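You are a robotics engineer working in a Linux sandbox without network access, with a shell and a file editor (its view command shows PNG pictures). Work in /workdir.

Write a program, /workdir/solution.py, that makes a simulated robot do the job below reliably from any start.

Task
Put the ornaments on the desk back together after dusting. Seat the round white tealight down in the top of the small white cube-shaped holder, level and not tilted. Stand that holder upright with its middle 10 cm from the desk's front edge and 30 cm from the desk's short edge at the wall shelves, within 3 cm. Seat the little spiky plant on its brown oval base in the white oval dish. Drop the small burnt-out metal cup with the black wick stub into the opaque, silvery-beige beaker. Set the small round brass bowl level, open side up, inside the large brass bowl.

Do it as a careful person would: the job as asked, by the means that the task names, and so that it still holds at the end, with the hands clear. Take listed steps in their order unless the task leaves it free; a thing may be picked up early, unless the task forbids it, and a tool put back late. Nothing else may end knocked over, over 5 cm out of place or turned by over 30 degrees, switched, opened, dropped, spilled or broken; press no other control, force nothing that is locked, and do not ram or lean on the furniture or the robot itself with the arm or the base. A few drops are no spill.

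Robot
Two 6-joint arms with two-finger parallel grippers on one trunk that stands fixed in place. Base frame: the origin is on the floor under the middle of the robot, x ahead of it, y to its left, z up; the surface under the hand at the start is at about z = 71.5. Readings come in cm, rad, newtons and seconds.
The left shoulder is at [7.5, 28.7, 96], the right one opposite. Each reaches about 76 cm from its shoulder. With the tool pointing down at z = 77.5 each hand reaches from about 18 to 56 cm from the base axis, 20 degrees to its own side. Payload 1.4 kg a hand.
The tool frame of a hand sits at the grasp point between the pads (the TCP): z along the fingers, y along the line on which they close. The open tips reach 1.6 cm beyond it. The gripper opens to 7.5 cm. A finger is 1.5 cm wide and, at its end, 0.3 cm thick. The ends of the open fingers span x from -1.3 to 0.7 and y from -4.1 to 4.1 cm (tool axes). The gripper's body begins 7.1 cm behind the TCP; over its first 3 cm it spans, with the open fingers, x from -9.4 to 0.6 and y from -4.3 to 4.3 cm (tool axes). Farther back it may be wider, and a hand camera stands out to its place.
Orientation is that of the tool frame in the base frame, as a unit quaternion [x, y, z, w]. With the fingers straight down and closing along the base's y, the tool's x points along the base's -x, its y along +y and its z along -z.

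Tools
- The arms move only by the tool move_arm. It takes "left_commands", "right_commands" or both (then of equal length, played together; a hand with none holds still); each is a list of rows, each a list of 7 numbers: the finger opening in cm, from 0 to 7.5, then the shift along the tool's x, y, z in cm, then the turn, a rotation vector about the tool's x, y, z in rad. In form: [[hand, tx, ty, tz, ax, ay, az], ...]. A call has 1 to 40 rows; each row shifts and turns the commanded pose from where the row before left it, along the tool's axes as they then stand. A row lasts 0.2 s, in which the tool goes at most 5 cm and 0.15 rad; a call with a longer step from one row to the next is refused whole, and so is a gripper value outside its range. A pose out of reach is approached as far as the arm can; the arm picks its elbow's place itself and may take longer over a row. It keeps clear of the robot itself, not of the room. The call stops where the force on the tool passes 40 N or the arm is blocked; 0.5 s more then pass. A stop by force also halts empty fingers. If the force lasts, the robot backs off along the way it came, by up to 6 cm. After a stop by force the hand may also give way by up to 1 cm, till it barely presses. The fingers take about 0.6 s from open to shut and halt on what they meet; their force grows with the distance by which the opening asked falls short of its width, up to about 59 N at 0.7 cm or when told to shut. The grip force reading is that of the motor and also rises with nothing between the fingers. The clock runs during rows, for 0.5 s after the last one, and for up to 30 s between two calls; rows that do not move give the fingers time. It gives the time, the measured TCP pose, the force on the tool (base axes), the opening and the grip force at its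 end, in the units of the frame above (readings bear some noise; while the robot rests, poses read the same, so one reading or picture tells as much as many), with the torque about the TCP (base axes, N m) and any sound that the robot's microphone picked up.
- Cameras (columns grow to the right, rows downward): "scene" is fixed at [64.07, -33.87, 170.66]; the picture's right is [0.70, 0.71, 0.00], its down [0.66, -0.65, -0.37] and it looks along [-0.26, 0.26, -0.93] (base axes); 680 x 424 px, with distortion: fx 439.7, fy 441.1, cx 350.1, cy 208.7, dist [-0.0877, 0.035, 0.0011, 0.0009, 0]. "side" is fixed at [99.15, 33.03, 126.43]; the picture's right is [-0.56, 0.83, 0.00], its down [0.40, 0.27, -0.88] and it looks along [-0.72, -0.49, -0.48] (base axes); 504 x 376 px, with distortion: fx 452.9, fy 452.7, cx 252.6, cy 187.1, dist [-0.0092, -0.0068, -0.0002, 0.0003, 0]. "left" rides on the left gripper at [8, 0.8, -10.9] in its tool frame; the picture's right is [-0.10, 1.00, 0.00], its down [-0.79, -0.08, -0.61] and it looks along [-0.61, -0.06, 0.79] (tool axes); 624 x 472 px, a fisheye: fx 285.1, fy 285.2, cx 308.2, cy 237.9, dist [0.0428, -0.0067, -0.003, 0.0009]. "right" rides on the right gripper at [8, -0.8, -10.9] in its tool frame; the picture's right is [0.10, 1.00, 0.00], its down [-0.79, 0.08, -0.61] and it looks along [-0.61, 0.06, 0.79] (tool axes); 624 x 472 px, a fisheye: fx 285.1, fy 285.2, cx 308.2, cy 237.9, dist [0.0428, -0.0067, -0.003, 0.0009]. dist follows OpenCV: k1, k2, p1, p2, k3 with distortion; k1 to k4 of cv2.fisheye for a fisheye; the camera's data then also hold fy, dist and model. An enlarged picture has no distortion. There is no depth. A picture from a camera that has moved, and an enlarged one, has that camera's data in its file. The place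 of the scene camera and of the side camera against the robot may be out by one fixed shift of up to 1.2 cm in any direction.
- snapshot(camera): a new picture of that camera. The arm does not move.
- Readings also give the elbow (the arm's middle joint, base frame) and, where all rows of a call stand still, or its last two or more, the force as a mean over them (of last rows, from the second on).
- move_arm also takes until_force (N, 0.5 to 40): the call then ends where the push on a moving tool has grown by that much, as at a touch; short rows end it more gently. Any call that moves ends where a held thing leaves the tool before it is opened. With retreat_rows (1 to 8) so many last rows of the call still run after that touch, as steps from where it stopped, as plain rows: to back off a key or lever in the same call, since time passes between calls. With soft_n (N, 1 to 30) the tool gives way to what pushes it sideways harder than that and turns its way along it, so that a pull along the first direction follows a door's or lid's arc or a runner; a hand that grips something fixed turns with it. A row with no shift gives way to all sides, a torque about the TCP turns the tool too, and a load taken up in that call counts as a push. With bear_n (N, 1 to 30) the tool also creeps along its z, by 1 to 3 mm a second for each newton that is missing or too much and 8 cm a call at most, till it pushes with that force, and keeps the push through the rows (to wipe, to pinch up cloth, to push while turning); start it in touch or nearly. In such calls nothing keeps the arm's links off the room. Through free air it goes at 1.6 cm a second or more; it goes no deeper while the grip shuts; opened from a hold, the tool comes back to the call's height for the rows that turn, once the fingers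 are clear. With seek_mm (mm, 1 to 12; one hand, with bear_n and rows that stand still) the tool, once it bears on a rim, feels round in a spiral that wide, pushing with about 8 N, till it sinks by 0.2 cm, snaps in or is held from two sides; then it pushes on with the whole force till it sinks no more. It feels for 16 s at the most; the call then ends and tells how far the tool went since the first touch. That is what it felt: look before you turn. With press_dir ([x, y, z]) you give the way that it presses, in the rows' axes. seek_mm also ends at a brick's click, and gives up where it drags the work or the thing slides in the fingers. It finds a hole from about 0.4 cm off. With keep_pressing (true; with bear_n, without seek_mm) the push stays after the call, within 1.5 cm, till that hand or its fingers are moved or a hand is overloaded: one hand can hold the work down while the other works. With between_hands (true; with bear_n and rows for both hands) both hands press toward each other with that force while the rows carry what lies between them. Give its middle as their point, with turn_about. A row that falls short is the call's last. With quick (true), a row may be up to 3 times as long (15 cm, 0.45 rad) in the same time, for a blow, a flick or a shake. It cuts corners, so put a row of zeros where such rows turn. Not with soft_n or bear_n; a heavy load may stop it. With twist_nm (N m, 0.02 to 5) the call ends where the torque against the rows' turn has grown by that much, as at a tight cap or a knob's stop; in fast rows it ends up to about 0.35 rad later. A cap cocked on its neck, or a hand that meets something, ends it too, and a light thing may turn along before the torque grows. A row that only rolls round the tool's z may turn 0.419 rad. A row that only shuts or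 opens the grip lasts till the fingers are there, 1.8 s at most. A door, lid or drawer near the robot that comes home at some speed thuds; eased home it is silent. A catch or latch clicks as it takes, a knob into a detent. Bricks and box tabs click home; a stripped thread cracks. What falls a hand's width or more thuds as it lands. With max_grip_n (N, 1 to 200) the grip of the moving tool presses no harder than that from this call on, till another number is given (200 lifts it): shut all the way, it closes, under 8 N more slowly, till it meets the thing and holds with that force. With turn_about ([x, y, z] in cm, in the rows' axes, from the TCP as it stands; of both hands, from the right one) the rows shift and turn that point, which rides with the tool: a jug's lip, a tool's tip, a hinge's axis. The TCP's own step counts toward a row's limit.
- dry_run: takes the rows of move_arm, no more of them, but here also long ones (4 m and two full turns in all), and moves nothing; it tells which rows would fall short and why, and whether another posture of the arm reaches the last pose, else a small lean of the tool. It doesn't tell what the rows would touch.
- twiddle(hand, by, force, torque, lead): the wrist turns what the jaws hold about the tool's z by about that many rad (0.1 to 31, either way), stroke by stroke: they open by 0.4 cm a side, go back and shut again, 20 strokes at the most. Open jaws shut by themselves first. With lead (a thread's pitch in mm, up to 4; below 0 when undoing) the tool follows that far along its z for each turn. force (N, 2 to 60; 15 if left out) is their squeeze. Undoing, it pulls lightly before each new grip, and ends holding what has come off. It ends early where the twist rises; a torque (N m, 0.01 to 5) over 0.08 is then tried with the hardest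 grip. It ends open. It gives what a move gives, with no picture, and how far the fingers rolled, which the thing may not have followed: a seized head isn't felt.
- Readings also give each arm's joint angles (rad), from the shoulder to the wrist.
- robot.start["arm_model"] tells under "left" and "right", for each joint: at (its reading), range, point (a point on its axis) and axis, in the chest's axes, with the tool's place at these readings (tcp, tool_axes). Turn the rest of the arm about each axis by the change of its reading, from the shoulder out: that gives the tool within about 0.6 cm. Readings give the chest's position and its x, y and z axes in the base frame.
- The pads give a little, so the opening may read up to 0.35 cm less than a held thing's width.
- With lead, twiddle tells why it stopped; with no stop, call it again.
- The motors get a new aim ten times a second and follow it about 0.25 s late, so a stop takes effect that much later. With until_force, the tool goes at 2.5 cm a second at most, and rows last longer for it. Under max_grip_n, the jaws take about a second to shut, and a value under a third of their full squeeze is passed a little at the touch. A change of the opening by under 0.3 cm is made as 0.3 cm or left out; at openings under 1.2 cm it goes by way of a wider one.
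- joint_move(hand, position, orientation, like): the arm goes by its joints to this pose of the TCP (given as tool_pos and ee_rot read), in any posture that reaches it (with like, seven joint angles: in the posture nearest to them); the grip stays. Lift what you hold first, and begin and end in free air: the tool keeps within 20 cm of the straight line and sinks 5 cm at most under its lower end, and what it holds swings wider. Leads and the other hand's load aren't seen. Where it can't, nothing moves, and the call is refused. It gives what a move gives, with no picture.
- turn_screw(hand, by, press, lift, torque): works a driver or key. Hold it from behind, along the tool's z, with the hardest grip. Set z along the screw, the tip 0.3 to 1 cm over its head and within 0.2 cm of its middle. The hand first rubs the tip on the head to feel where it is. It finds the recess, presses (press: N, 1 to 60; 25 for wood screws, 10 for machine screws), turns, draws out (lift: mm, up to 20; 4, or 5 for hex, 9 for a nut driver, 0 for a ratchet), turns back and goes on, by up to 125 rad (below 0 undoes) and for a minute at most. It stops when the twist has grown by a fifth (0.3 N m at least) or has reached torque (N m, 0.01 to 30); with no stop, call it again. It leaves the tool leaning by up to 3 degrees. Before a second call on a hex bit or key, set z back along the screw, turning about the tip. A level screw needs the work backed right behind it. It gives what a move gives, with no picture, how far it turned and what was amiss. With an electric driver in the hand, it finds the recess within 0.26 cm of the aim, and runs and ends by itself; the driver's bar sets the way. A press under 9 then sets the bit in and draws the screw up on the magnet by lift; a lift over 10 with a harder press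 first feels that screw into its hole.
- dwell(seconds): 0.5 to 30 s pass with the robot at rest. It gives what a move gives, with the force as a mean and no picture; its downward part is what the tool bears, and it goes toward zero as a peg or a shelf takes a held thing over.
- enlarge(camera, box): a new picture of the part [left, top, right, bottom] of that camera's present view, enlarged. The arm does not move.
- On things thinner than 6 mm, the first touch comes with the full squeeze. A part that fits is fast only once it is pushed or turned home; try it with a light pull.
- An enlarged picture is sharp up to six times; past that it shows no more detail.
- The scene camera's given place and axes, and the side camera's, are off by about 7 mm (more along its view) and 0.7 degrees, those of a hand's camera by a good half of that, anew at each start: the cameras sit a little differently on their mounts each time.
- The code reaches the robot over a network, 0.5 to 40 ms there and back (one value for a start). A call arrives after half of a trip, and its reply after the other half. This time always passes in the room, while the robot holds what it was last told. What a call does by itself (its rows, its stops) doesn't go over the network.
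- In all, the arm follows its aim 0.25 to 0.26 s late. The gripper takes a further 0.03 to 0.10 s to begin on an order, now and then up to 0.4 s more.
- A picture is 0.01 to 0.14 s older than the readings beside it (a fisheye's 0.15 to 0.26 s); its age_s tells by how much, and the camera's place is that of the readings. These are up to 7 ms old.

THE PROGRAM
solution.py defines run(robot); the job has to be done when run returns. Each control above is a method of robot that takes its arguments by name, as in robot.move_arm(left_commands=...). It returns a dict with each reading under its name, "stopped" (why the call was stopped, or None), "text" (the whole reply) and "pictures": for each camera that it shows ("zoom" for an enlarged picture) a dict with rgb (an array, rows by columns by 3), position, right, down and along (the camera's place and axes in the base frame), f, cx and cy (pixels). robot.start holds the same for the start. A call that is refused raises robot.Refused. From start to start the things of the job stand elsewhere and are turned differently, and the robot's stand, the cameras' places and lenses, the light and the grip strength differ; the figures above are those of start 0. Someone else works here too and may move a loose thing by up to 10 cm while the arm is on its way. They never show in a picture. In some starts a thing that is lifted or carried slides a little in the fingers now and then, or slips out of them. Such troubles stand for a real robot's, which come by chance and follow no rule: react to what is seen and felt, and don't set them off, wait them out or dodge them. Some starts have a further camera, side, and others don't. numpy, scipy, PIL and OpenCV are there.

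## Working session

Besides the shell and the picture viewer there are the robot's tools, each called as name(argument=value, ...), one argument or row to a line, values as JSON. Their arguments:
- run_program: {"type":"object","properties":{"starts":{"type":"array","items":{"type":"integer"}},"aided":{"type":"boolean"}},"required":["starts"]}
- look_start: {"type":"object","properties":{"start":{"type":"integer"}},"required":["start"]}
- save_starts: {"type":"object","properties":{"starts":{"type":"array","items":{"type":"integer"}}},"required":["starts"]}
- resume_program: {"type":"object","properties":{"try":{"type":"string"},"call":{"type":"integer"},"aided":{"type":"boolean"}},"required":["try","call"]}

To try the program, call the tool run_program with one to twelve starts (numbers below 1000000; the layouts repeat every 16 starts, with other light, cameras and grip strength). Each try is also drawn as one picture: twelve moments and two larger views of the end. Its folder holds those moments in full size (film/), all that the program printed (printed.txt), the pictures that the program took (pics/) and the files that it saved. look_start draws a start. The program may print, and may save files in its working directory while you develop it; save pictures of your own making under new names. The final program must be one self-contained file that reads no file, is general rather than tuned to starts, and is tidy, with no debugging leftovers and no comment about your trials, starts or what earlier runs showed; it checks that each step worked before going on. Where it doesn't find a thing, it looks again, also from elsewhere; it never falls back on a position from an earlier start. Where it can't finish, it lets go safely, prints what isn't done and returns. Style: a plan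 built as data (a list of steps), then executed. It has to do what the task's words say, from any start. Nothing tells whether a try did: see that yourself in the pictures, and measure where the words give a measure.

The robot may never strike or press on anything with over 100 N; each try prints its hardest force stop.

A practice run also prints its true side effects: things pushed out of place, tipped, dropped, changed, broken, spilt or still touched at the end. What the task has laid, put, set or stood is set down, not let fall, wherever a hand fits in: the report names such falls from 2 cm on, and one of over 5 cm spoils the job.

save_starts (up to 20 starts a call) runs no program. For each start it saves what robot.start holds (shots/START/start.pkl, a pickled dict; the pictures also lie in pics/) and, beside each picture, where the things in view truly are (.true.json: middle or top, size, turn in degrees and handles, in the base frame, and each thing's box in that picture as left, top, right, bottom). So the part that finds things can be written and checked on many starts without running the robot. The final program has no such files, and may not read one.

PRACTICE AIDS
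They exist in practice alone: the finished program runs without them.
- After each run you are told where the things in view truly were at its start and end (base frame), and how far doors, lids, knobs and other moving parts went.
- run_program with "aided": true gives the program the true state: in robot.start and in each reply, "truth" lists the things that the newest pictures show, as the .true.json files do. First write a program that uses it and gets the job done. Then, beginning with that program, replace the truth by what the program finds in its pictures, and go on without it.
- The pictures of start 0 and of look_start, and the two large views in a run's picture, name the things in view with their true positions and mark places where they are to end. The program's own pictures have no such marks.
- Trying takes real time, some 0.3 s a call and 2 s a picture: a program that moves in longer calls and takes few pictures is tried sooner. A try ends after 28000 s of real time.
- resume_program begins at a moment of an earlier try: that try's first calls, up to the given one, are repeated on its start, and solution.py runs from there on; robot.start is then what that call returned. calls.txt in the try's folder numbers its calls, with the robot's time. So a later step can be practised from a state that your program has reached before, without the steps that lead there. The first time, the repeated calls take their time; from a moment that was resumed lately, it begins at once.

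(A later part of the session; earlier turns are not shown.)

```bash
cd /workdir && wc -l dev/p*.py && cat dev/p6_job.py
```

```text
  300 dev/p1_geom.py
  276 dev/p2_vision.py
  235 dev/p3_survey.py
  307 dev/p4_arm.py
  227 dev/p5_map.py
  469 dev/p6_job.py
 1814 total
# ---------------------------------------------------------------- the plan

def grips(on_thing, on_pad, tilts, yaw=0.0, lean=0.0):
    """Tool poses in a thing's frame that bring a point between the pads onto a point of the thing."""
    return [pose(on_thing, turn(yaw * DEG * UP) @ leaning(tilt * DEG, lean * DEG)) @ pose(-np.array(on_pad))
            for tilt in tilts]


@dataclass
class Step:
    """Take a thing and put it into a container, or on a spot of the desk."""
    text: str
    thing: str
    target: str
    grips: list
    width: float                                  # of the thing between the pads
    opening: float                                # of the fingers while they close in
    squeeze: float                                # in N
    aim: float                                    # how near the thing is brought to its seat
    limits: tuple                                 # done within this level distance, height and tilt
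    spot: tuple = None                            # on the desk, from its corner
    narrow: bool = False                          # the fingers stay above the container's rim
    leeway: float = 0                             # the seat lies this far off the middle, for the outer finger


PLAN = [
    Step("seat the tealight in its holder", "tealight", "holder",
         grips((0, 0, 0.65), (0.1, 0, 1.6), (0, 8, 16, 24, 32, 40)),
         width=3.75, opening=5.8, squeeze=14, aim=0.13, limits=(0.8, 0.75, 9 * DEG), narrow=True),
    Step("stand the holder 10 cm from the front edge and 30 cm from the short edge", "holder", "desk",
         grips((0, 0, 4.8), (-0.6, 0, 0), (0, 10, 20, 30)),
         width=5.15, opening=7.2, squeeze=22, aim=0.3, limits=(2.2, 0.8, 6 * DEG), spot=(10, -30, 0)),
    Step("seat the plant in the oval dish", "plant", "dish",
         [grip for across in (0, -0.4, 0.4)
          for grip in grips((-0.1, 0, 4.2), (-0.1, across, 0.4), (-15, -8, 0), yaw=180)
          + grips((-0.1, 0, 4.2), (-0.4, across, 0.4), (30, 38))],
         width=5.7, opening=7.5, squeeze=28, aim=0.3, limits=(3.5, 1.2, 15 * DEG)),
    Step("drop the burnt-out cup into the beaker", "burnt-out cup", "beaker",
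         grips((0, 0, 0.65), (0.1, 0, 1.6), (0, 8, 16, 24, 32, 40)),
         width=3.75, opening=5.8, squeeze=7, aim=0.4, limits=(3.7, 5.0, np.pi), narrow=True),
    Step("set the small bowl in the large bowl", "small bowl", "large bowl",
         grips((0, -7.05, 4.2), (-0.1, 0, 1.3), (8, 16, 24), lean=20)
         + grips((0, 7.05, 4.2), (-0.1, 0, 1.3), (8, 16, 24), lean=-20),
         width=0.4, opening=3.0, squeeze=50, aim=0.25, limits=(1.7, 1.0, 12 * DEG), leeway=0.2),
]
STRIDE = 3.0                                      # the hand goes down no farther between two looks
LEAST_ROOM = -0.3                                 # the hand's model is a little larger than the hand
RIGHTS_ITSELF = 18 * DEG                          # tilted no more than this, the plant settles on its foot
TRIES = 4                                         # for a step, and one more for each step that is done
MOST_TRIES = 25
BOTH_REACH = np.array([36.0, 0.0, DESK_Z])        # a place that either hand reaches with ease


def anchor(step, places):
    """The middle of the place where a step's thing is to stand."""
    if step.target == "desk":
        return places["desk"] @ pose(step.spot)
    return seated_in(step.target, places[step.target])


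def seats(step):
    """Poses about the anchor in which the thing may be let go."""
    if step.target == "desk":
        shifts = 1.4 * np.array([(0, 0, 0), (1, 0, 0), (-1, 0, 0), (0, 1, 0), (0, -1, 0)])
        return np.vstack([shifted(turns(np.arange(0, 360, 15) * DEG), shift) for shift in shifts])
    if SHAPES[step.target].symmetry == np.pi:
        return turns(np.array([0, 180, -8, 8, 172, 188]) * DEG)
    return turns(np.arange(0, 360, 7.5) * DEG)


def letting_go(step, places, seat, held):
    """The tool poses at which the thing is let go over these seats."""
    middle = anchor(step, places)
    tools = middle @ seat @ inverse(held)
    if not step.narrow:
        return shifted(tools, step.leeway * unit((middle[:3, 3] - tools[..., :3, 3]) * [1, 1, 0]))
    rim = places[step.target][2, 3] + SHAPES[step.target].height
    tips = carry(tools, hand_points(step.width))[..., 2].min(-1)
    return shifted(tools, np.maximum(rim + 0.1 - tips, 0)[..., None] * UP)


def misplacement(step, places):
    """How far a thing is from its seat: level distance, height and tilt."""
    off = inverse(anchor(step, places)) @ places[step.thing]
    return length(off[:2, 3]), abs(off[2, 3]), tilt_of(off)


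def aside(step, places, near):
    """The move of a step's thing to a free spot of the desk, near a point."""
    spots = np.array(list(product(np.arange(8.0, 27), np.arange(-85.0, -7), [0])))
    points = carry(places["desk"], spots)
    gaps = np.full(len(spots), 4.0 + SHAPES[step.thing].radius)
    for name, placed in [*places.items(), *((other.thing, anchor(other, places)) for other in PLAN if other.spot)]:
        if name != "desk" and name != step.thing and not (name in places and stands_in(name, step.thing, places)):
            gaps = np.minimum(gaps, SHAPES[name].beyond([np.max(SHAPES[name].wall, 0)], carry(inverse(placed), points)))
    spot = spots[np.argmax(10 * gaps - length(points - near))]
    return replace(step, target="desk", spot=spot, aim=0.6, limits=(4.0, 0.8, 6 * DEG), narrow=False, leeway=0)


def footing(arm, name):
    """The frame, in the tool's, that comes to rest on the seat: the load's own, unless it has swung on end."""
    shape, swing = SHAPES[name], swing_of(arm.tool @ arm.load[name])
    if shape.tuft is None or abs(swing) < 10 * DEG:
        return arm.load[name]
    lowest = carry(shape.swung(swing), shape.points)[:, 2].min()
    return arm.load[name] @ shape.swung(-swing) @ pose(lowest * UP)


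def holds(arm, step):
    return abs(arm.gap - step.width) < 0.8 and arm.gap > 0.12


# ---------------------------------------------------------------- doing it

class Job:
    def __init__(self, robot):
        self.arms = [Arm(robot, side) for side in SIDES]
        self.map = Map(robot, self.arms[0].view())
        self.tried = Counter()                    # how often each step was tried and each thing not found
        self.attempts = defaultdict(list)         # the tool poses that were tried for a thing, by arm
        self.dropped = set()                      # things that fell and have not been set down since
        self.step, self.taken_from = PLAN[0], None

    @property
    def places(self):
        return self.map.places

    def park(self, but=None):
        for arm in self.arms:
            if arm is not but:
                arm.park(self.places)

    def done(self, step):
        if step.thing not in (self.places if step.target == "desk" else self.map.contents):
            return False
        if step.thing not in self.places or (step.thing in self.dropped and not step.narrow):
            return False
        return all(np.less_equal(misplacement(step, self.places), step.limits))

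    def next_step(self):
        """The first step that is not done and may still be tried, by a fresh look at the whole desk."""
        self.park()
        self.map.survey()
        waiting = [step for step in PLAN if not self.done(step)]
        return next((step for step in waiting if self.tried[step.text] < TRIES + len(PLAN) - len(waiting)), None)

    # ---- choosing

    def rate(self, arm, step, tools, points, places, close_to, least=LEAST_ROOM):
        """A score for each tool pose by its room, its reach and its camera's sight; very low where it is unfit."""
        reach = np.minimum(arm.margin(tools), arm.margin(shifted(tools, 9 * UP)))
        scores, able = np.full(len(tools), -100.0), reach > 0.03
        if able.any():
            factors = {**dict.fromkeys(close_to, 4), "desk": 6}
            room = np.min([clearance(carry(shifted(tools[able], way_out(tools[able]) * lift), points), places, factors)
                           for lift in (0, 2, 4.5)], 0)
            sight = clearance(carry(tools[able], SIGHT_POINTS), without(places, factors), {"desk": 100})
            fair = 3 * np.tanh(room / 2) + 3 * np.tanh(reach[able] / 0.17) + np.tanh(sight / 1.5) - 1
            scores[able] = np.where(room > least, fair, -50)
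        for tried in self.attempts[step.thing, arm.side]:
            scores -= np.exp(-(((tools - tried) / [0.7, 0.7, 0.7, 5]) ** 2).sum((1, 2)))
        return scores

    def rate_seats(self, arm, step, held, places, least=LEAST_ROOM):
        """A score for each seat, for a thing held like this."""
        others = without(places, self.map.with_riders(step.thing))
        options = seats(step)
        tools = shifted(letting_go(step, self.places, options, held), 0.6 * UP * step.narrow)
        scores = self.rate(arm, step, tools, hand_points(step.width + 1.0), others, [step.target], least)
        if step.target == "desk":
            scores[clearance(carry(anchor(step, self.places) @ options, SHAPES[step.thing].points + UP), others) < 0.3] = -50
        elif SHAPES[step.target].power > 2:
            along, across = (tools[:, :3, 1] @ self.places[step.target][:3, :2]).T
            scores += 1.5 * abs(along * across)   # a square leaves most play along its diagonals
        return scores - 1.2 * length(options[:, :2, 3]) - 1e-4 * np.arange(len(scores))

    def choose_grip(self, step, places):
        """The arm and the tool pose on the thing that suit both taking and placing best; None if none do."""
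        best, found = -5.0, None
        others, close_to = without(places, self.map.riders(step.thing)), [step.thing, container_of(step.thing, places)]
        for arm, grip in product(self.arms, step.grips):
            options = likenesses(step.thing) @ grip
            taking = self.rate(arm, step, places[step.thing] @ options, hand_points(step.opening), others, close_to)
            if taking.max() < -5:
                continue
            both = taking.max(), self.rate_seats(arm, step, inverse(grip), places).max()
            score = min(both) + 0.3 * sum(both) - 2.5 * np.arcsin(abs(grip[2, 0]))
            if score > best:
                best, found = score, (arm, options[taking.argmax()])
        note("grip", found and found[0].side, found and found[1], best)  # DEV
        return found

    def making_room(self, step):
        """The move that makes a step possible: of a thing that is in the way, or else of its own thing."""
        for other in PLAN:
            if other.thing in self.places and other.thing not in (step.thing, step.target, *self.map.contents):
                if self.choose_grip(step, without(self.places, self.map.with_riders(other.thing))):
                    return aside(other, self.places, self.places[other.thing][:3, 3])
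        return aside(step, self.places, BOTH_REACH)

    # ---- moving by sight

    def hover(self, arm, tool, least):
        """The lowest pose above a tool pose at which hand and load are well clear; an empty hand stays high."""
        tools = shifted(np.tile(tool, (16, 1, 1)), np.outer(least + np.arange(16.0), UP))
        clear = clearance(carry(tools, arm.points()), without(self.places, arm.load)) > (2.3 if arm.load else 4.0)
        if not arm.load:
            clear &= (tools[:, 2, 3] > ABOVE_ALL) | (arm.margin(shifted(tools, UP)) < 0.03)
        return tools[clear.argmax() if clear.any() else 0]

    def look(self, arm, step, focus, enlarged=False):
        if arm.load and not holds(arm, step):
            raise Trouble(f"the {step.thing} has left the hand")
        _, moved = self.map.look(arm, focus, enlarged)
        return moved

    def watch(self, *arguments):
        for name in self.look(*arguments):
            raise Missed(f"the {name} was moved")

    def close_in(self, arm, step, focus, goal, level, height, stride=STRIDE):
        """Move to goal(), which follows what is seen, until the hand is seen to be there or felt to rest."""
        enlarged = min(level, height) < 0.25 and focus != "desk" and SHAPES[focus].radius < 4
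        most_force, touches = 13, 0
        for _ in range(6):
            if arm.move(goal(), 0.7 * level, 0.7 * height, stride, most_force):
                most_force = min(most_force + 6, 25)      # the joints' friction counts in it
            touches += arm.ease()
            self.watch(arm, step, focus, enlarged)
            note("close_in", most_force, arm.error(goal())[0], arm.error(goal())[1] / DEG)  # DEV
            if arm.is_at(goal(), level, height):
                return
            if touches == 2:
                height = 1.0 if arm.load and not step.narrow else 0.3
                break
        if not arm.is_at(goal(), 2 * level, 2 * height, 6 * DEG):
            raise Missed(f"the hand stays {length(arm.error(goal())[0]):.1f} cm from its aim")

    def come_over(self, arm, step, focus, goal):
        """Travel to above goal() and go down, stride by stride, until it is near."""
        arm.travel(self.hover(arm, goal(), 1.5), self.places)
        for _ in range(8):
            self.watch(arm, step, focus)
            if arm.margin(goal()) < -0.02:
                raise Missed(f"the {arm.side} hand's aim is out of reach")
            above = -arm.error(goal())[0][2]
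            if above < STRIDE + 0.5:
                return
            arm.follow([shifted(goal(), (above - STRIDE) * UP)], 1.0, until_force=20)

    def look_down(self, point):
        """A hand's view of a point from above, with an enlargement; None if no hand gets there."""
        cost, tool, arm = min(((*arm.vantage(point, self.places), arm) for arm in self.arms), key=lambda way: way[0])
        if tool is None:
            return None
        self.park(but=arm)
        arm.grip(WIDE_OPEN)
        arm.travel(tool, self.places)
        view, _ = self.map.look(arm)
        arm.enlarge(view, point)
        keep("down", view, self.places, arm)  # DEV
        return view

    def search(self, name):
        """Look for a thing from above: where it was last seen, in the containers and all over the desk."""
        self.tried[name] += 1
        last = self.map.last_seen[name][:3, 3] if name in self.map.last_seen else BOTH_REACH
        points = [np.r_[last[:2], DESK_Z], *carry(self.places["desk"], list(product((8, 26), range(-8, -90, -20), [0])))]
        points += [seated_in(other, placed)[:3, 3] for other, placed in self.places.items() if fits_in(name, other)]
        for point in sorted(points, key=lambda point: length((point - last)[:2])):
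            view = self.look_down(point)
            if view and self.map.find_near(view, name, point, least=FOUND + 0.07):
                self.tried[name] = 0
                return
        raise Trouble(f"the {name} is not found")

    # ---- taking and placing

    def reach_for(self, step):
        """Bring the open fingers around the thing; tells of which arm."""
        choice = self.choose_grip(step, self.places)
        if choice is None:
            raise Trouble(f"no hand has room and reach for the {step.thing}")
        arm, grip = choice
        self.attempts[step.thing, arm.side].append(self.places[step.thing] @ grip)
        self.park(but=arm)
        arm.grip(WIDE_OPEN)

        def grasp(back=0.0):
            tool = self.places[step.thing] @ grip
            return shifted(tool, back * way_out(tool))

        self.come_over(arm, step, step.thing, lambda: grasp(4.0))
        arm.opening = step.opening
        self.close_in(arm, step, step.thing, lambda: grasp(4.0), 0.6, 1.0, 2 * STRIDE)
        self.close_in(arm, step, step.thing, grasp, 0.3, 0.2 if SHAPES[step.thing].height < 2 else 0.3)
        return arm

    def take(self, step):
        """Pick the thing up; tells with which arm."""
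        self.map.contents.pop(step.thing, None)
        arm = persistently(self.reach_for, step)
        arm.grip(0, max_grip_n=step.squeeze)
        for _ in range(4):
            if arm.gap > step.width + 0.4:        # a fingertip that drags on the desk halts a gentle grip
                arm.follow([shifted(arm.tool, 0.2 * UP)], 1.0)
        if not holds(arm, step):
            raise Trouble(f"the fingers close to {arm.gap:.1f} cm, which is not the {step.thing}")
        self.look(arm, step, step.thing, SHAPES[step.thing].height < 2)
        self.taken_from = self.places[step.thing][:3, 3]
        arm.load = {name: inverse(arm.tool) @ self.places[name] for name in self.map.with_riders(step.thing)}
        arm.follow([shifted(arm.tool, 3 * UP)], 0.6)
        self.look(arm, step, None)
        return arm

    def lower(self, arm, step):
        """Carry the thing over its seat and bring it down."""
        scores = self.rate_seats(arm, step, footing(arm, step.thing), self.places, least=-1.2)
        if scores.max() < -5:
            raise Trouble(f"there is no room or reach to place the {step.thing}")
        seat = seats(step)[scores.argmax()]

        def goal(lift=0.0):
            return shifted(letting_go(step, self.places, seat, footing(arm, step.thing)), lift * UP)

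        self.attempts[step.thing, arm.side].append(goal())
        self.come_over(arm, step, step.target, lambda: goal(1.6))
        self.close_in(arm, step, step.target, lambda: goal(1.6), step.aim, 0.5)
        if step.narrow:
            self.close_in(arm, step, step.target, goal, 1.5 * step.aim, 0.15, 0.5)
            return
        self.touch_down(arm, step, goal)
        for _ in range(3):
            if SHAPES[step.thing].tuft and abs(swing_of(self.places[step.thing])) > RIGHTS_ITSELF:
                self.turn_upright(arm, step)
                self.close_in(arm, step, step.target, lambda: goal(1.2), 2 * step.aim, 1.0)
                self.touch_down(arm, step, goal)

    def touch_down(self, arm, step, goal):
        """Lower the thing until it is felt or seen to rest."""
        for most_force in (10, 14, 18):
            arm.follow([goal(-0.5)], 0.4, until_force=most_force)
            rests = arm.ease()
            self.look(arm, step, step.target)
            note("set_down", goal()[:3, 3] - arm.tool[:3, 3])  # DEV
            if rests or arm.error(goal())[0][2] > -0.35:
                break
        if arm.error(goal())[0][2] < -2.0:
            raise Trouble(f"the {step.thing} does not come down")

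    def turn_upright(self, arm, step):
        """Grip anew a thing that stands on end between the fingers, and turn it back."""
        placed, start = self.places[step.thing], arm.tool
        grasp = min(placed @ step.grips, key=lambda tool: np.dot(difference(start, tool), (0.02, 1)))
        way, others = between(arm.side, start, grasp, 1.0), without(self.places, arm.load)
        fit = self.rate(arm, step, way, hand_points(step.width + 0.7), others, [step.target]) > -50
        if not fit.any():
            return
        arm.grip(step.width + 0.7)
        arm.move(way[fit][-1], 0.25, 0.25, STRIDE, 15)
        arm.grip(0, max_grip_n=step.squeeze)
        arm.load[step.thing] = inverse(arm.tool) @ placed
        arm.follow([shifted(tool, 1.5 * UP) for tool in (arm.tool, start)], 0.6)
        self.look(arm, step, step.target)

    def place(self, arm, step):
        persistently(self.lower, arm, step)
        fall = anchor(step, self.places)[2, 3] - self.places[step.thing][2, 3]
        self.map.put(step.thing, shifted(self.places[step.thing], fall * UP))
        self.dropped.discard(step.thing)
        self.let_go(arm, step)

    def let_go(self, arm, step):
        """Open the fingers and take the hand up and away."""
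        opening, arm.load = max(arm.opening, min(WIDE_OPEN, step.width + 1.2)), {}
        for _ in range(5):
            arm.grip(opening)
            if arm.gap > opening - 0.25:
                break
            arm.grip(max(arm.gap - 0.35, 0))      # fingers that spread within a container would lift it
            arm.follow([shifted(arm.tool, 0.6 * way_out(arm.tool))], 1.0)
        out = shifted(arm.tool, 3.5 * way_out(arm.tool))
        arm.follow([out, self.hover(arm, out, 2)], 1.5)

    def inspect(self, step):
        """Look from above at how the thing, and what it holds, has come to rest."""
        point = anchor(step, self.places)[:3, 3]
        view = self.look_down(point)
        for name in self.map.with_riders(step.thing):
            if not (view and self.map.find_near(view, name, point, reach=3, least=CONFIRMED)):
                self.map.contents.pop(name, None)
                raise Trouble(f"the {name} is not seen at its place")
        note("inspect", misplacement(step, self.places))  # DEV
        if not self.done(step):
            raise Trouble(f"the {step.thing} does not sit right")

    def move_thing(self, step):
        self.step = step
        self.place(self.take(step), step)
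        self.inspect(step)

    def do(self, step):
        self.tried[step.text] += 1
        for name in SEARCH_ORDER:
            needed = name in (step.target, step.thing)
            if name not in self.places or (needed and is_home(name, self.places) and name not in self.map.contents):
                if self.tried[name] < (3 if needed else 1):
                    self.search(name)
                elif needed:
                    raise Trouble(f"the {name} is still missing")
        if not self.done(step):
            if self.choose_grip(step, self.places) is None:
                self.move_thing(self.making_room(step))
            self.move_thing(step)

    # ---- when a step has failed

    def put_down(self, arm, step):
        """Set what the hand holds back on the desk, by sight or else by touch."""
        try:
            persistently(self.lower, arm, aside(step, self.places, self.taken_from))
        except Trouble:
            if holds(arm, step):
                foot = (arm.tool @ arm.load[step.thing])[2, 3]
                arm.follow([shifted(arm.tool, (DESK_Z - 0.5 - foot) * UP)], 0.5, until_force=8)

    def recover(self):
        """Free the hands, and note where what they held may be now."""
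        step = self.step
        for arm in self.arms:
            arm.ease()
            if arm.load:
                arm.send(np.zeros((3, 6)))
                if holds(arm, step):
                    self.put_down(arm, step)
                if not holds(arm, step):
                    self.dropped.add(step.thing)
                for name, held in arm.load.items():
                    self.places[name] = self.map.last_seen[name] = upright(arm.tool @ held)
                    self.map.contents.pop(name, None)
            if not arm.parked:
                self.let_go(arm, step)


def persistently(action, *arguments):
    """Do an action, beginning it again where it misses."""
    for _ in range(3):
        try:
            return action(*arguments)
        except Missed:
            note("MOVED", __import__("sys").exc_info()[1])  # DEV
            continue
    return action(*arguments)


def run(robot):
    job = Job(robot)
    for _ in range(MOST_TRIES):
        try:
            step = job.next_step()
            if step is None:
                break
            job.do(step)
        except (Trouble, robot.Refused) as trouble:
            print(f"Setback: {str(trouble)[:90]}")
            note("TROUBLE", trouble)  # DEV
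            job.recover()
    left = [step.text for step in PLAN if not job.done(step)]
    print("Not done: " + "; ".join(left) if left else "All done.")
```

```bash
cd /workdir && cat dev/p1_geom.py
```

```text
"""Put the ornaments on the desk back together.

The fixed camera maps the desk. A hand's camera is matched against that map before every close
move, which gives the hand's true pose and notices things that were moved. The job is the list
PLAN; each step is checked by sight and repeated if it does not hold.

Lengths are in cm, angles in rad, poses are 4 x 4 matrices in the frame of the map.
"""
from collections import Counter, defaultdict
from dataclasses import dataclass, field, replace
from functools import cached_property
from itertools import product

import cv2
import numpy as np
from scipy.spatial.transform import Rotation

DESK_Z = 71.5
UP = np.array([0.0, 0.0, 1.0])
DEG = np.pi / 180
WIDE_OPEN = 7.5


class Trouble(Exception):
    """What was seen or felt does not agree with what the step expects."""


class Missed(Trouble):
    """A thing has moved or the hand is off its aim, so the move has to be planned anew."""


# ---------------------------------------------------------------- geometry

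def turn(vector):
    return Rotation.from_rotvec(vector).as_matrix()


def turn_vector(matrix):
    return Rotation.from_matrix(matrix).as_rotvec()


def pose(position=(0, 0, 0), rotation=np.eye(3)):
    position, rotation = np.asarray(position, float), np.asarray(rotation, float)
    out = np.zeros(np.broadcast_shapes(position.shape[:-1], rotation.shape[:-2]) + (4, 4))
    out[..., :3, :3], out[..., :3, 3], out[..., 3, 3] = rotation, position, 1
    return out


def standing(x, y, z, yaw=0.0):
    return pose([x, y, z], turn(yaw * UP))


def turns(angles):
    return pose(rotation=turn(np.outer(angles, UP)))


def inverse(placed):
    back = np.swapaxes(placed[..., :3, :3], -1, -2)
    return pose(-(back @ placed[..., :3, 3:])[..., 0], back)


def carry(placed, points):
    """Points given in a pose's own frame, seen from outside."""
    points = np.asarray(points, float)
    if placed.ndim == 2:
        return points @ placed[:3, :3].T + placed[:3, 3]
    return points @ np.swapaxes(placed[..., :3, :3], -1, -2) + placed[..., None, :3, 3]


def shifted(placed, shift):
    out = placed.copy()
    out[..., :3, 3] += shift
    return out


def nudged(placed, change, pivot):
    """A pose shifted by change[:3] and turned by change[3:] about a point."""
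    return pose(pivot + change[:3], turn(change[3:])) @ pose(-pivot) @ placed


def nudge_between(a, b, pivot):
    """The change that nudges pose a onto pose b."""
    motion = b @ inverse(a)
    return np.r_[carry(motion, pivot) - pivot, turn_vector(motion[:3, :3])]


def yaw_of(placed):
    return np.arctan2(placed[1, 0], placed[0, 0])


def upright(placed):
    return standing(*placed[:2, 3], DESK_Z, yaw_of(placed))


def tilt_of(placed):
    return np.arccos(np.clip(placed[2, 2], -1, 1))


def swing_of(placed):
    return -np.arcsin(placed[2, 0])


def length(vectors):
    return np.linalg.norm(vectors, axis=-1)


def unit(vectors):
    return vectors / (length(vectors)[..., None] + 1e-12)


def wrap(angle):
    return (angle + np.pi) % (2 * np.pi) - np.pi


# ---------------------------------------------------------------- the things

@dataclass
class Shape:
    """An upright body made of level rings (half length, half width, height), foot first."""
    wall: list
    rims: list = field(default_factory=list)      # rings that show as lines from above
    hollow: list = field(default_factory=list)    # inner rings, floor first
    marks: list = field(default_factory=list)     # rings that show inside the hollow
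    power: float = 2                              # 2 is round or oval, more is squarer
    symmetry: float = 0                           # turn after which it looks the same; 0: any
    tuft: "Shape" = None
    offset: float = 0                             # of the rings' middle along x
    brown: bool = False                           # told from its own shadow by hue
    rough: float = 0                              # how far the real outline strays from the rings

    @property
    def height(self):
        return self.wall[-1][2]

    @property
    def floor(self):
        return self.hollow[0][2]

    @property
    def radius(self):
        return max(ring[0] for ring in self.wall) * 2 ** (0.5 - 1 / self.power)

    def ring(self, a, b, z, count=48):
        angle = (np.arange(count) + 0.5) * 2 * np.pi / count
        c, s = np.cos(angle), np.sin(angle)
        k = (abs(c) ** self.power + abs(s) ** self.power) ** (-1 / self.power)
        return np.c_[self.offset + a * c * k, b * s * k, np.full(count, z)]

    def beyond(self, rings, points):
        """Level distance of points outside a stack of rings; negative inside."""
        a, b, z = np.transpose(rings)
        x, y = abs(points[..., 0] - self.offset), abs(points[..., 1])
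        a, b = np.interp(points[..., 2], z, a), np.interp(points[..., 2], z, b)
        size = ((x / a) ** self.power + (y / b) ** self.power) ** (1 / self.power) + 1e-9
        slope = np.hypot((x / a / size) ** (self.power - 1) / a, (y / b / size) ** (self.power - 1) / b)
        return np.maximum((size - 1) / (slope + 1e-9), -b)

    def distance(self, points, filled=False):
        """Rough distance of points from the material, or from the filled body; negative within it."""
        side, above = self.beyond(self.wall, points), points[..., 2] - self.height
        if self.hollow and not filled:
            side = np.maximum(side, np.minimum(-self.beyond(self.hollow, points), points[..., 2] - self.floor))
        above = np.maximum(above, self.wall[0][2] - points[..., 2])
        gap = np.where((side > 0) & (above > 0), np.hypot(side, above), np.maximum(side, above))
        return np.minimum(gap, self.tuft.distance(points)) if self.tuft else gap

    @cached_property
    def skin(self):
        """Points of the wall in rows by height, with their outward normals."""
        a, b, z = np.transpose(self.wall)
        levels = np.linspace(z[0], z[-1], max(4, int(2.5 * (z[-1] - z[0]))))
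        grid = np.array([self.ring(np.interp(h, z, a), np.interp(h, z, b), h) for h in levels])
        around = np.roll(grid, -1, 1) - np.roll(grid, 1, 1)
        return grid, unit(np.cross(around, np.gradient(grid, axis=0)))

    @cached_property
    def points(self):
        """A few points of the outside, enough to keep it clear of other things."""
        rings = [self.ring(*ring, 16) for ring in self.wall]
        return np.vstack(rings + [self.tuft.points] if self.tuft else rings)

    def swung(self, angle):
        """The body turned about its widest place, its +x end down."""
        return nudged(np.eye(4), np.array([0, 0, 0, 0, angle, 0]), UP * max(self.wall)[2])

    def outline(self, eye):
        """Points on the lines seen from eye, and the lines' directions there."""
        grid, normals = self.skin
        facing = (normals * unit(eye - grid)).sum(-1)
        points, tangents = [], []
        for after, step in ((np.roll(facing, -1, 1), np.roll(grid, -1, 1) - grid),
                            (np.r_[facing[1:], facing[-1:]], np.r_[grid[1:], grid[-1:]] - grid)):
            flips = facing * after < 0
            share = facing[flips] / (facing[flips] - after[flips])
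            points.append(grid[flips] + share[:, None] * step[flips])
            tangents.append(unit(np.cross(normals[flips], eye - points[-1])))
        for ring in [self.wall[0]] + self.rims + self.marks:
            line = self.ring(*ring, 96 if ring[0] > 7 else 48)
            shown = facing[0] > 0.1 if ring is self.wall[0] else np.ones(len(line), bool)
            if ring in self.marks:
                exits = line + (eye - line) * (self.height - ring[2]) / max(eye[2] - ring[2], 1e-3)
                shown = self.beyond(self.hollow, exits) < -0.12
            points.append(line[shown])
            tangents.append(unit(np.roll(line, -1, 0) - np.roll(line, 1, 0))[shown])
        return np.vstack(points), np.vstack(tangents)

    def hides(self, points, eye):
        """Which points lie behind the body."""
        ways = unit(eye - points)
        nearest = ((UP * self.height / 2 - points) * ways).sum(1)
        span = np.hypot(self.radius, self.height) * np.linspace(-1, 1, 48)
        path = points[:, None] + np.maximum(nearest[:, None] + span, 0.15)[..., None] * ways[:, None]
        low = path[..., 2] < self.height
        inside = (self.beyond(self.wall, path) < 0.1) & (path[..., 2] > 0)
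        if not self.hollow:
            return (inside & low).any(1)
        return ((inside[:, 1:] != inside[:, :-1]) & low[:, 1:]).any(1)


class DeskShape:
    """The desk's front edge (along -y) and its short edge (along x), from their corner."""
    THICKNESS = 2.5
    brown, rough, symmetry = False, 0, 2 * np.pi

    def outline(self, eye):
        points, tangents = [], []
        for along, reach, face_shows in ((np.array([0, -1.0, 0]), 100, eye[0] < 0),
                                         (np.array([1.0, 0, 0]), 38, eye[1] > 0)):
            points.append(np.arange(1.0, reach)[:, None] * along - UP * self.THICKNESS * face_shows)
            tangents.append(np.tile(along, (reach - 1, 1)))
        return np.vstack(points), np.vstack(tangents)


class FingersShape:
    """The edges of the wide open fingers that their own camera sees, in the tool frame."""
    SLICES = np.array([(-3.0, -3.65, 1.54), (-2.0, -3.09, 1.12), (-1.0, -2.44, 0.72),
                       (0.0, -1.83, 0.55), (0.8, -1.15, 0.4), (1.6, -0.45, 0.26)])
    brown, rough = False, 0

    def outline(self, eye):
        z = np.arange(-2.9, 1.55, 0.2)
        low, thick = (np.interp(z, self.SLICES[:, 0], column) for column in self.SLICES.T[1:])
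        pad, share = np.full(len(z), WIDE_OPEN / 2), np.linspace(0.2, 0.8, 4)[:, None]
        corner = np.array([0.7, WIDE_OPEN / 2, 1.6])
        edges = [np.c_[np.full(len(z), 0.7), pad + thick, z], np.c_[low, pad, z],
                 corner + share * [-1.15, 0, 0], corner + share * [0, 0.3, 0]]
        edges += [edge * [1, -1, 1] for edge in edges]
        return np.vstack(edges), np.vstack([unit(np.gradient(edge, axis=0)) for edge in edges])


SHAPES = {
    "tealight": Shape(wall=[(1.88, 1.88, 0), (1.9, 1.9, 1.5)], rims=[(1.89, 1.89, 1.5)],
                      hollow=[(1.84, 1.84, 1.27), (1.85, 1.85, 1.5)], marks=[(1.84, 1.84, 1.27)]),
    "burnt-out cup": Shape(wall=[(1.84, 1.84, 0), (1.86, 1.86, 1.5)], rims=[(1.85, 1.85, 1.5)],
                           hollow=[(1.8, 1.8, 0.05), (1.82, 1.82, 1.5)], marks=[(0.57, 0.57, 0.15)]),
    "holder": Shape(wall=[(2.3, 2.3, 0), (2.63, 2.63, 6.0)], rims=[(2.58, 2.58, 5.83), (2.25, 2.25, 5.9)],
                    hollow=[(2.1, 2.1, 3.8), (2.24, 2.24, 6.0)], marks=[(2.1, 2.1, 3.95)],
                    power=18, symmetry=np.pi / 2),
    "plant": Shape(wall=[(3.3, 1.65, 0), (4.8, 2.6, 1.5), (5.1, 2.7, 3.0), (5.3, 2.9, 4.5), (4.6, 2.4, 5.6),
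                         (2.0, 0.9, 6.5), (0.3, 0.2, 6.9)], symmetry=np.pi, offset=-0.1, brown=True, rough=0.25,
                   tuft=Shape(wall=[(0.7, 0.7, 6.0), (1.2, 1.2, 8.5), (2.8, 2.8, 11.5)], offset=3.0)),
    "dish": Shape(wall=[(6.2, 3.3, 0), (8.45, 4.85, 2.0), (9.75, 5.38, 4.0), (9.8, 5.35, 5.45)],
                  rims=[(9.78, 5.35, 5.45)], symmetry=np.pi, rough=0.12,
                  hollow=[(5.0, 2.75, 0.6), (7.9, 4.2, 2.2), (9.2, 4.95, 4.0), (9.5, 5.1, 5.5)]),
    "beaker": Shape(wall=[(3.2, 3.2, 0), (4.05, 4.05, 1.5), (4.18, 4.18, 4.0), (4.14, 4.14, 7.0), (3.95, 3.95, 9.5)],
                    rims=[(3.95, 3.95, 9.5), (3.7, 3.7, 9.5)], hollow=[(3.4, 3.4, 0.8), (3.7, 3.7, 9.5)], rough=0.1),
    "small bowl": Shape(wall=[(2.9, 2.9, 0), (5.3, 5.3, 1.3), (6.45, 6.45, 2.7), (7.15, 7.15, 4), (7.6, 7.6, 5.35)],
                        rims=[(7.6, 7.6, 5.35)], rough=0.12,
                        hollow=[(2.7, 2.7, 0.3), (5.1, 5.1, 1.5), (6.25, 6.25, 2.8), (7.35, 7.35, 5.35)]),
    "large bowl": Shape(wall=[(4.2, 4.2, 0), (7.45, 7.45, 1.8), (9.2, 9.2, 3.8), (10.15, 10.15, 5.7),
                              (10.65, 10.65, 7.5)], rims=[(10.65, 10.65, 7.5)], rough=0.15,
                        hollow=[(3.8, 3.8, 0.4), (7.3, 7.3, 2.1), (9, 9, 3.9), (9.9, 9.9, 5.7), (10.35, 10.35, 7.5)]),
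    "desk": DeskShape(),
    "fingers": FingersShape(),
}

# One finger as slices (z, least x, greatest x, thickness) in the tool frame, tip first.
FINGER = np.array([(1.6, -0.8, 0.7, 0.3), (0.0, -2.4, 0.7, 0.55), (-1.5, -3.8, 0.7, 0.95),
                   (-3.0, -5.6, 0.7, 1.55), (-4.4, -9.4, 0.7, 2.3), (-6.0, -9.4, 0.7, 2.3)])


def finger_points(gap, side):
    z = np.linspace(FINGER[0, 0], FINGER[-1, 0], 9)
    low, high, thick = (np.interp(-z, -FINGER[:, 0], column) for column in FINGER.T[1:])
    return np.array([(low[i] + share * (high[i] - low[i]), side * (gap / 2 + outer * thick[i]), z[i])
                     for i, share, outer in product(range(len(z)), (0, 0.5, 1), (0, 1))])


BODY_POINTS = np.array(list(product(np.linspace(-9.4, 0.6, 5), np.linspace(-4.3, 4.3, 5), (-6.6, -9.0))))
REAR_POINTS = np.array(list(product((7.3, 9.0, 10.7), (-2.2, 0, 2.2), (-10.3, -13.0)))
                       + list(product((1.5, 4.5), (-1, 1), (-11.7,)))
                       + list(product((-8.0, -4.3, -0.6), (-3.5, 3.5), (-14.0, -19.0))))
HAND_CORNERS = np.array([*product((-9.4, 0.7), (-6, 6), [-5]), *product([10.7], (-2.2, 2.2), (-10.3, -13))])
SIGHT_POINTS = np.vstack([np.linspace((8, 0, -10.9), aim, 8)[1:5] for aim in ((0, -3, 1.6), (0, 3, 1.6), (3, 0, 1.6))])


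def hand_points(gap):
    return np.vstack([finger_points(gap, -1), finger_points(gap, 1), BODY_POINTS, REAR_POINTS])
```

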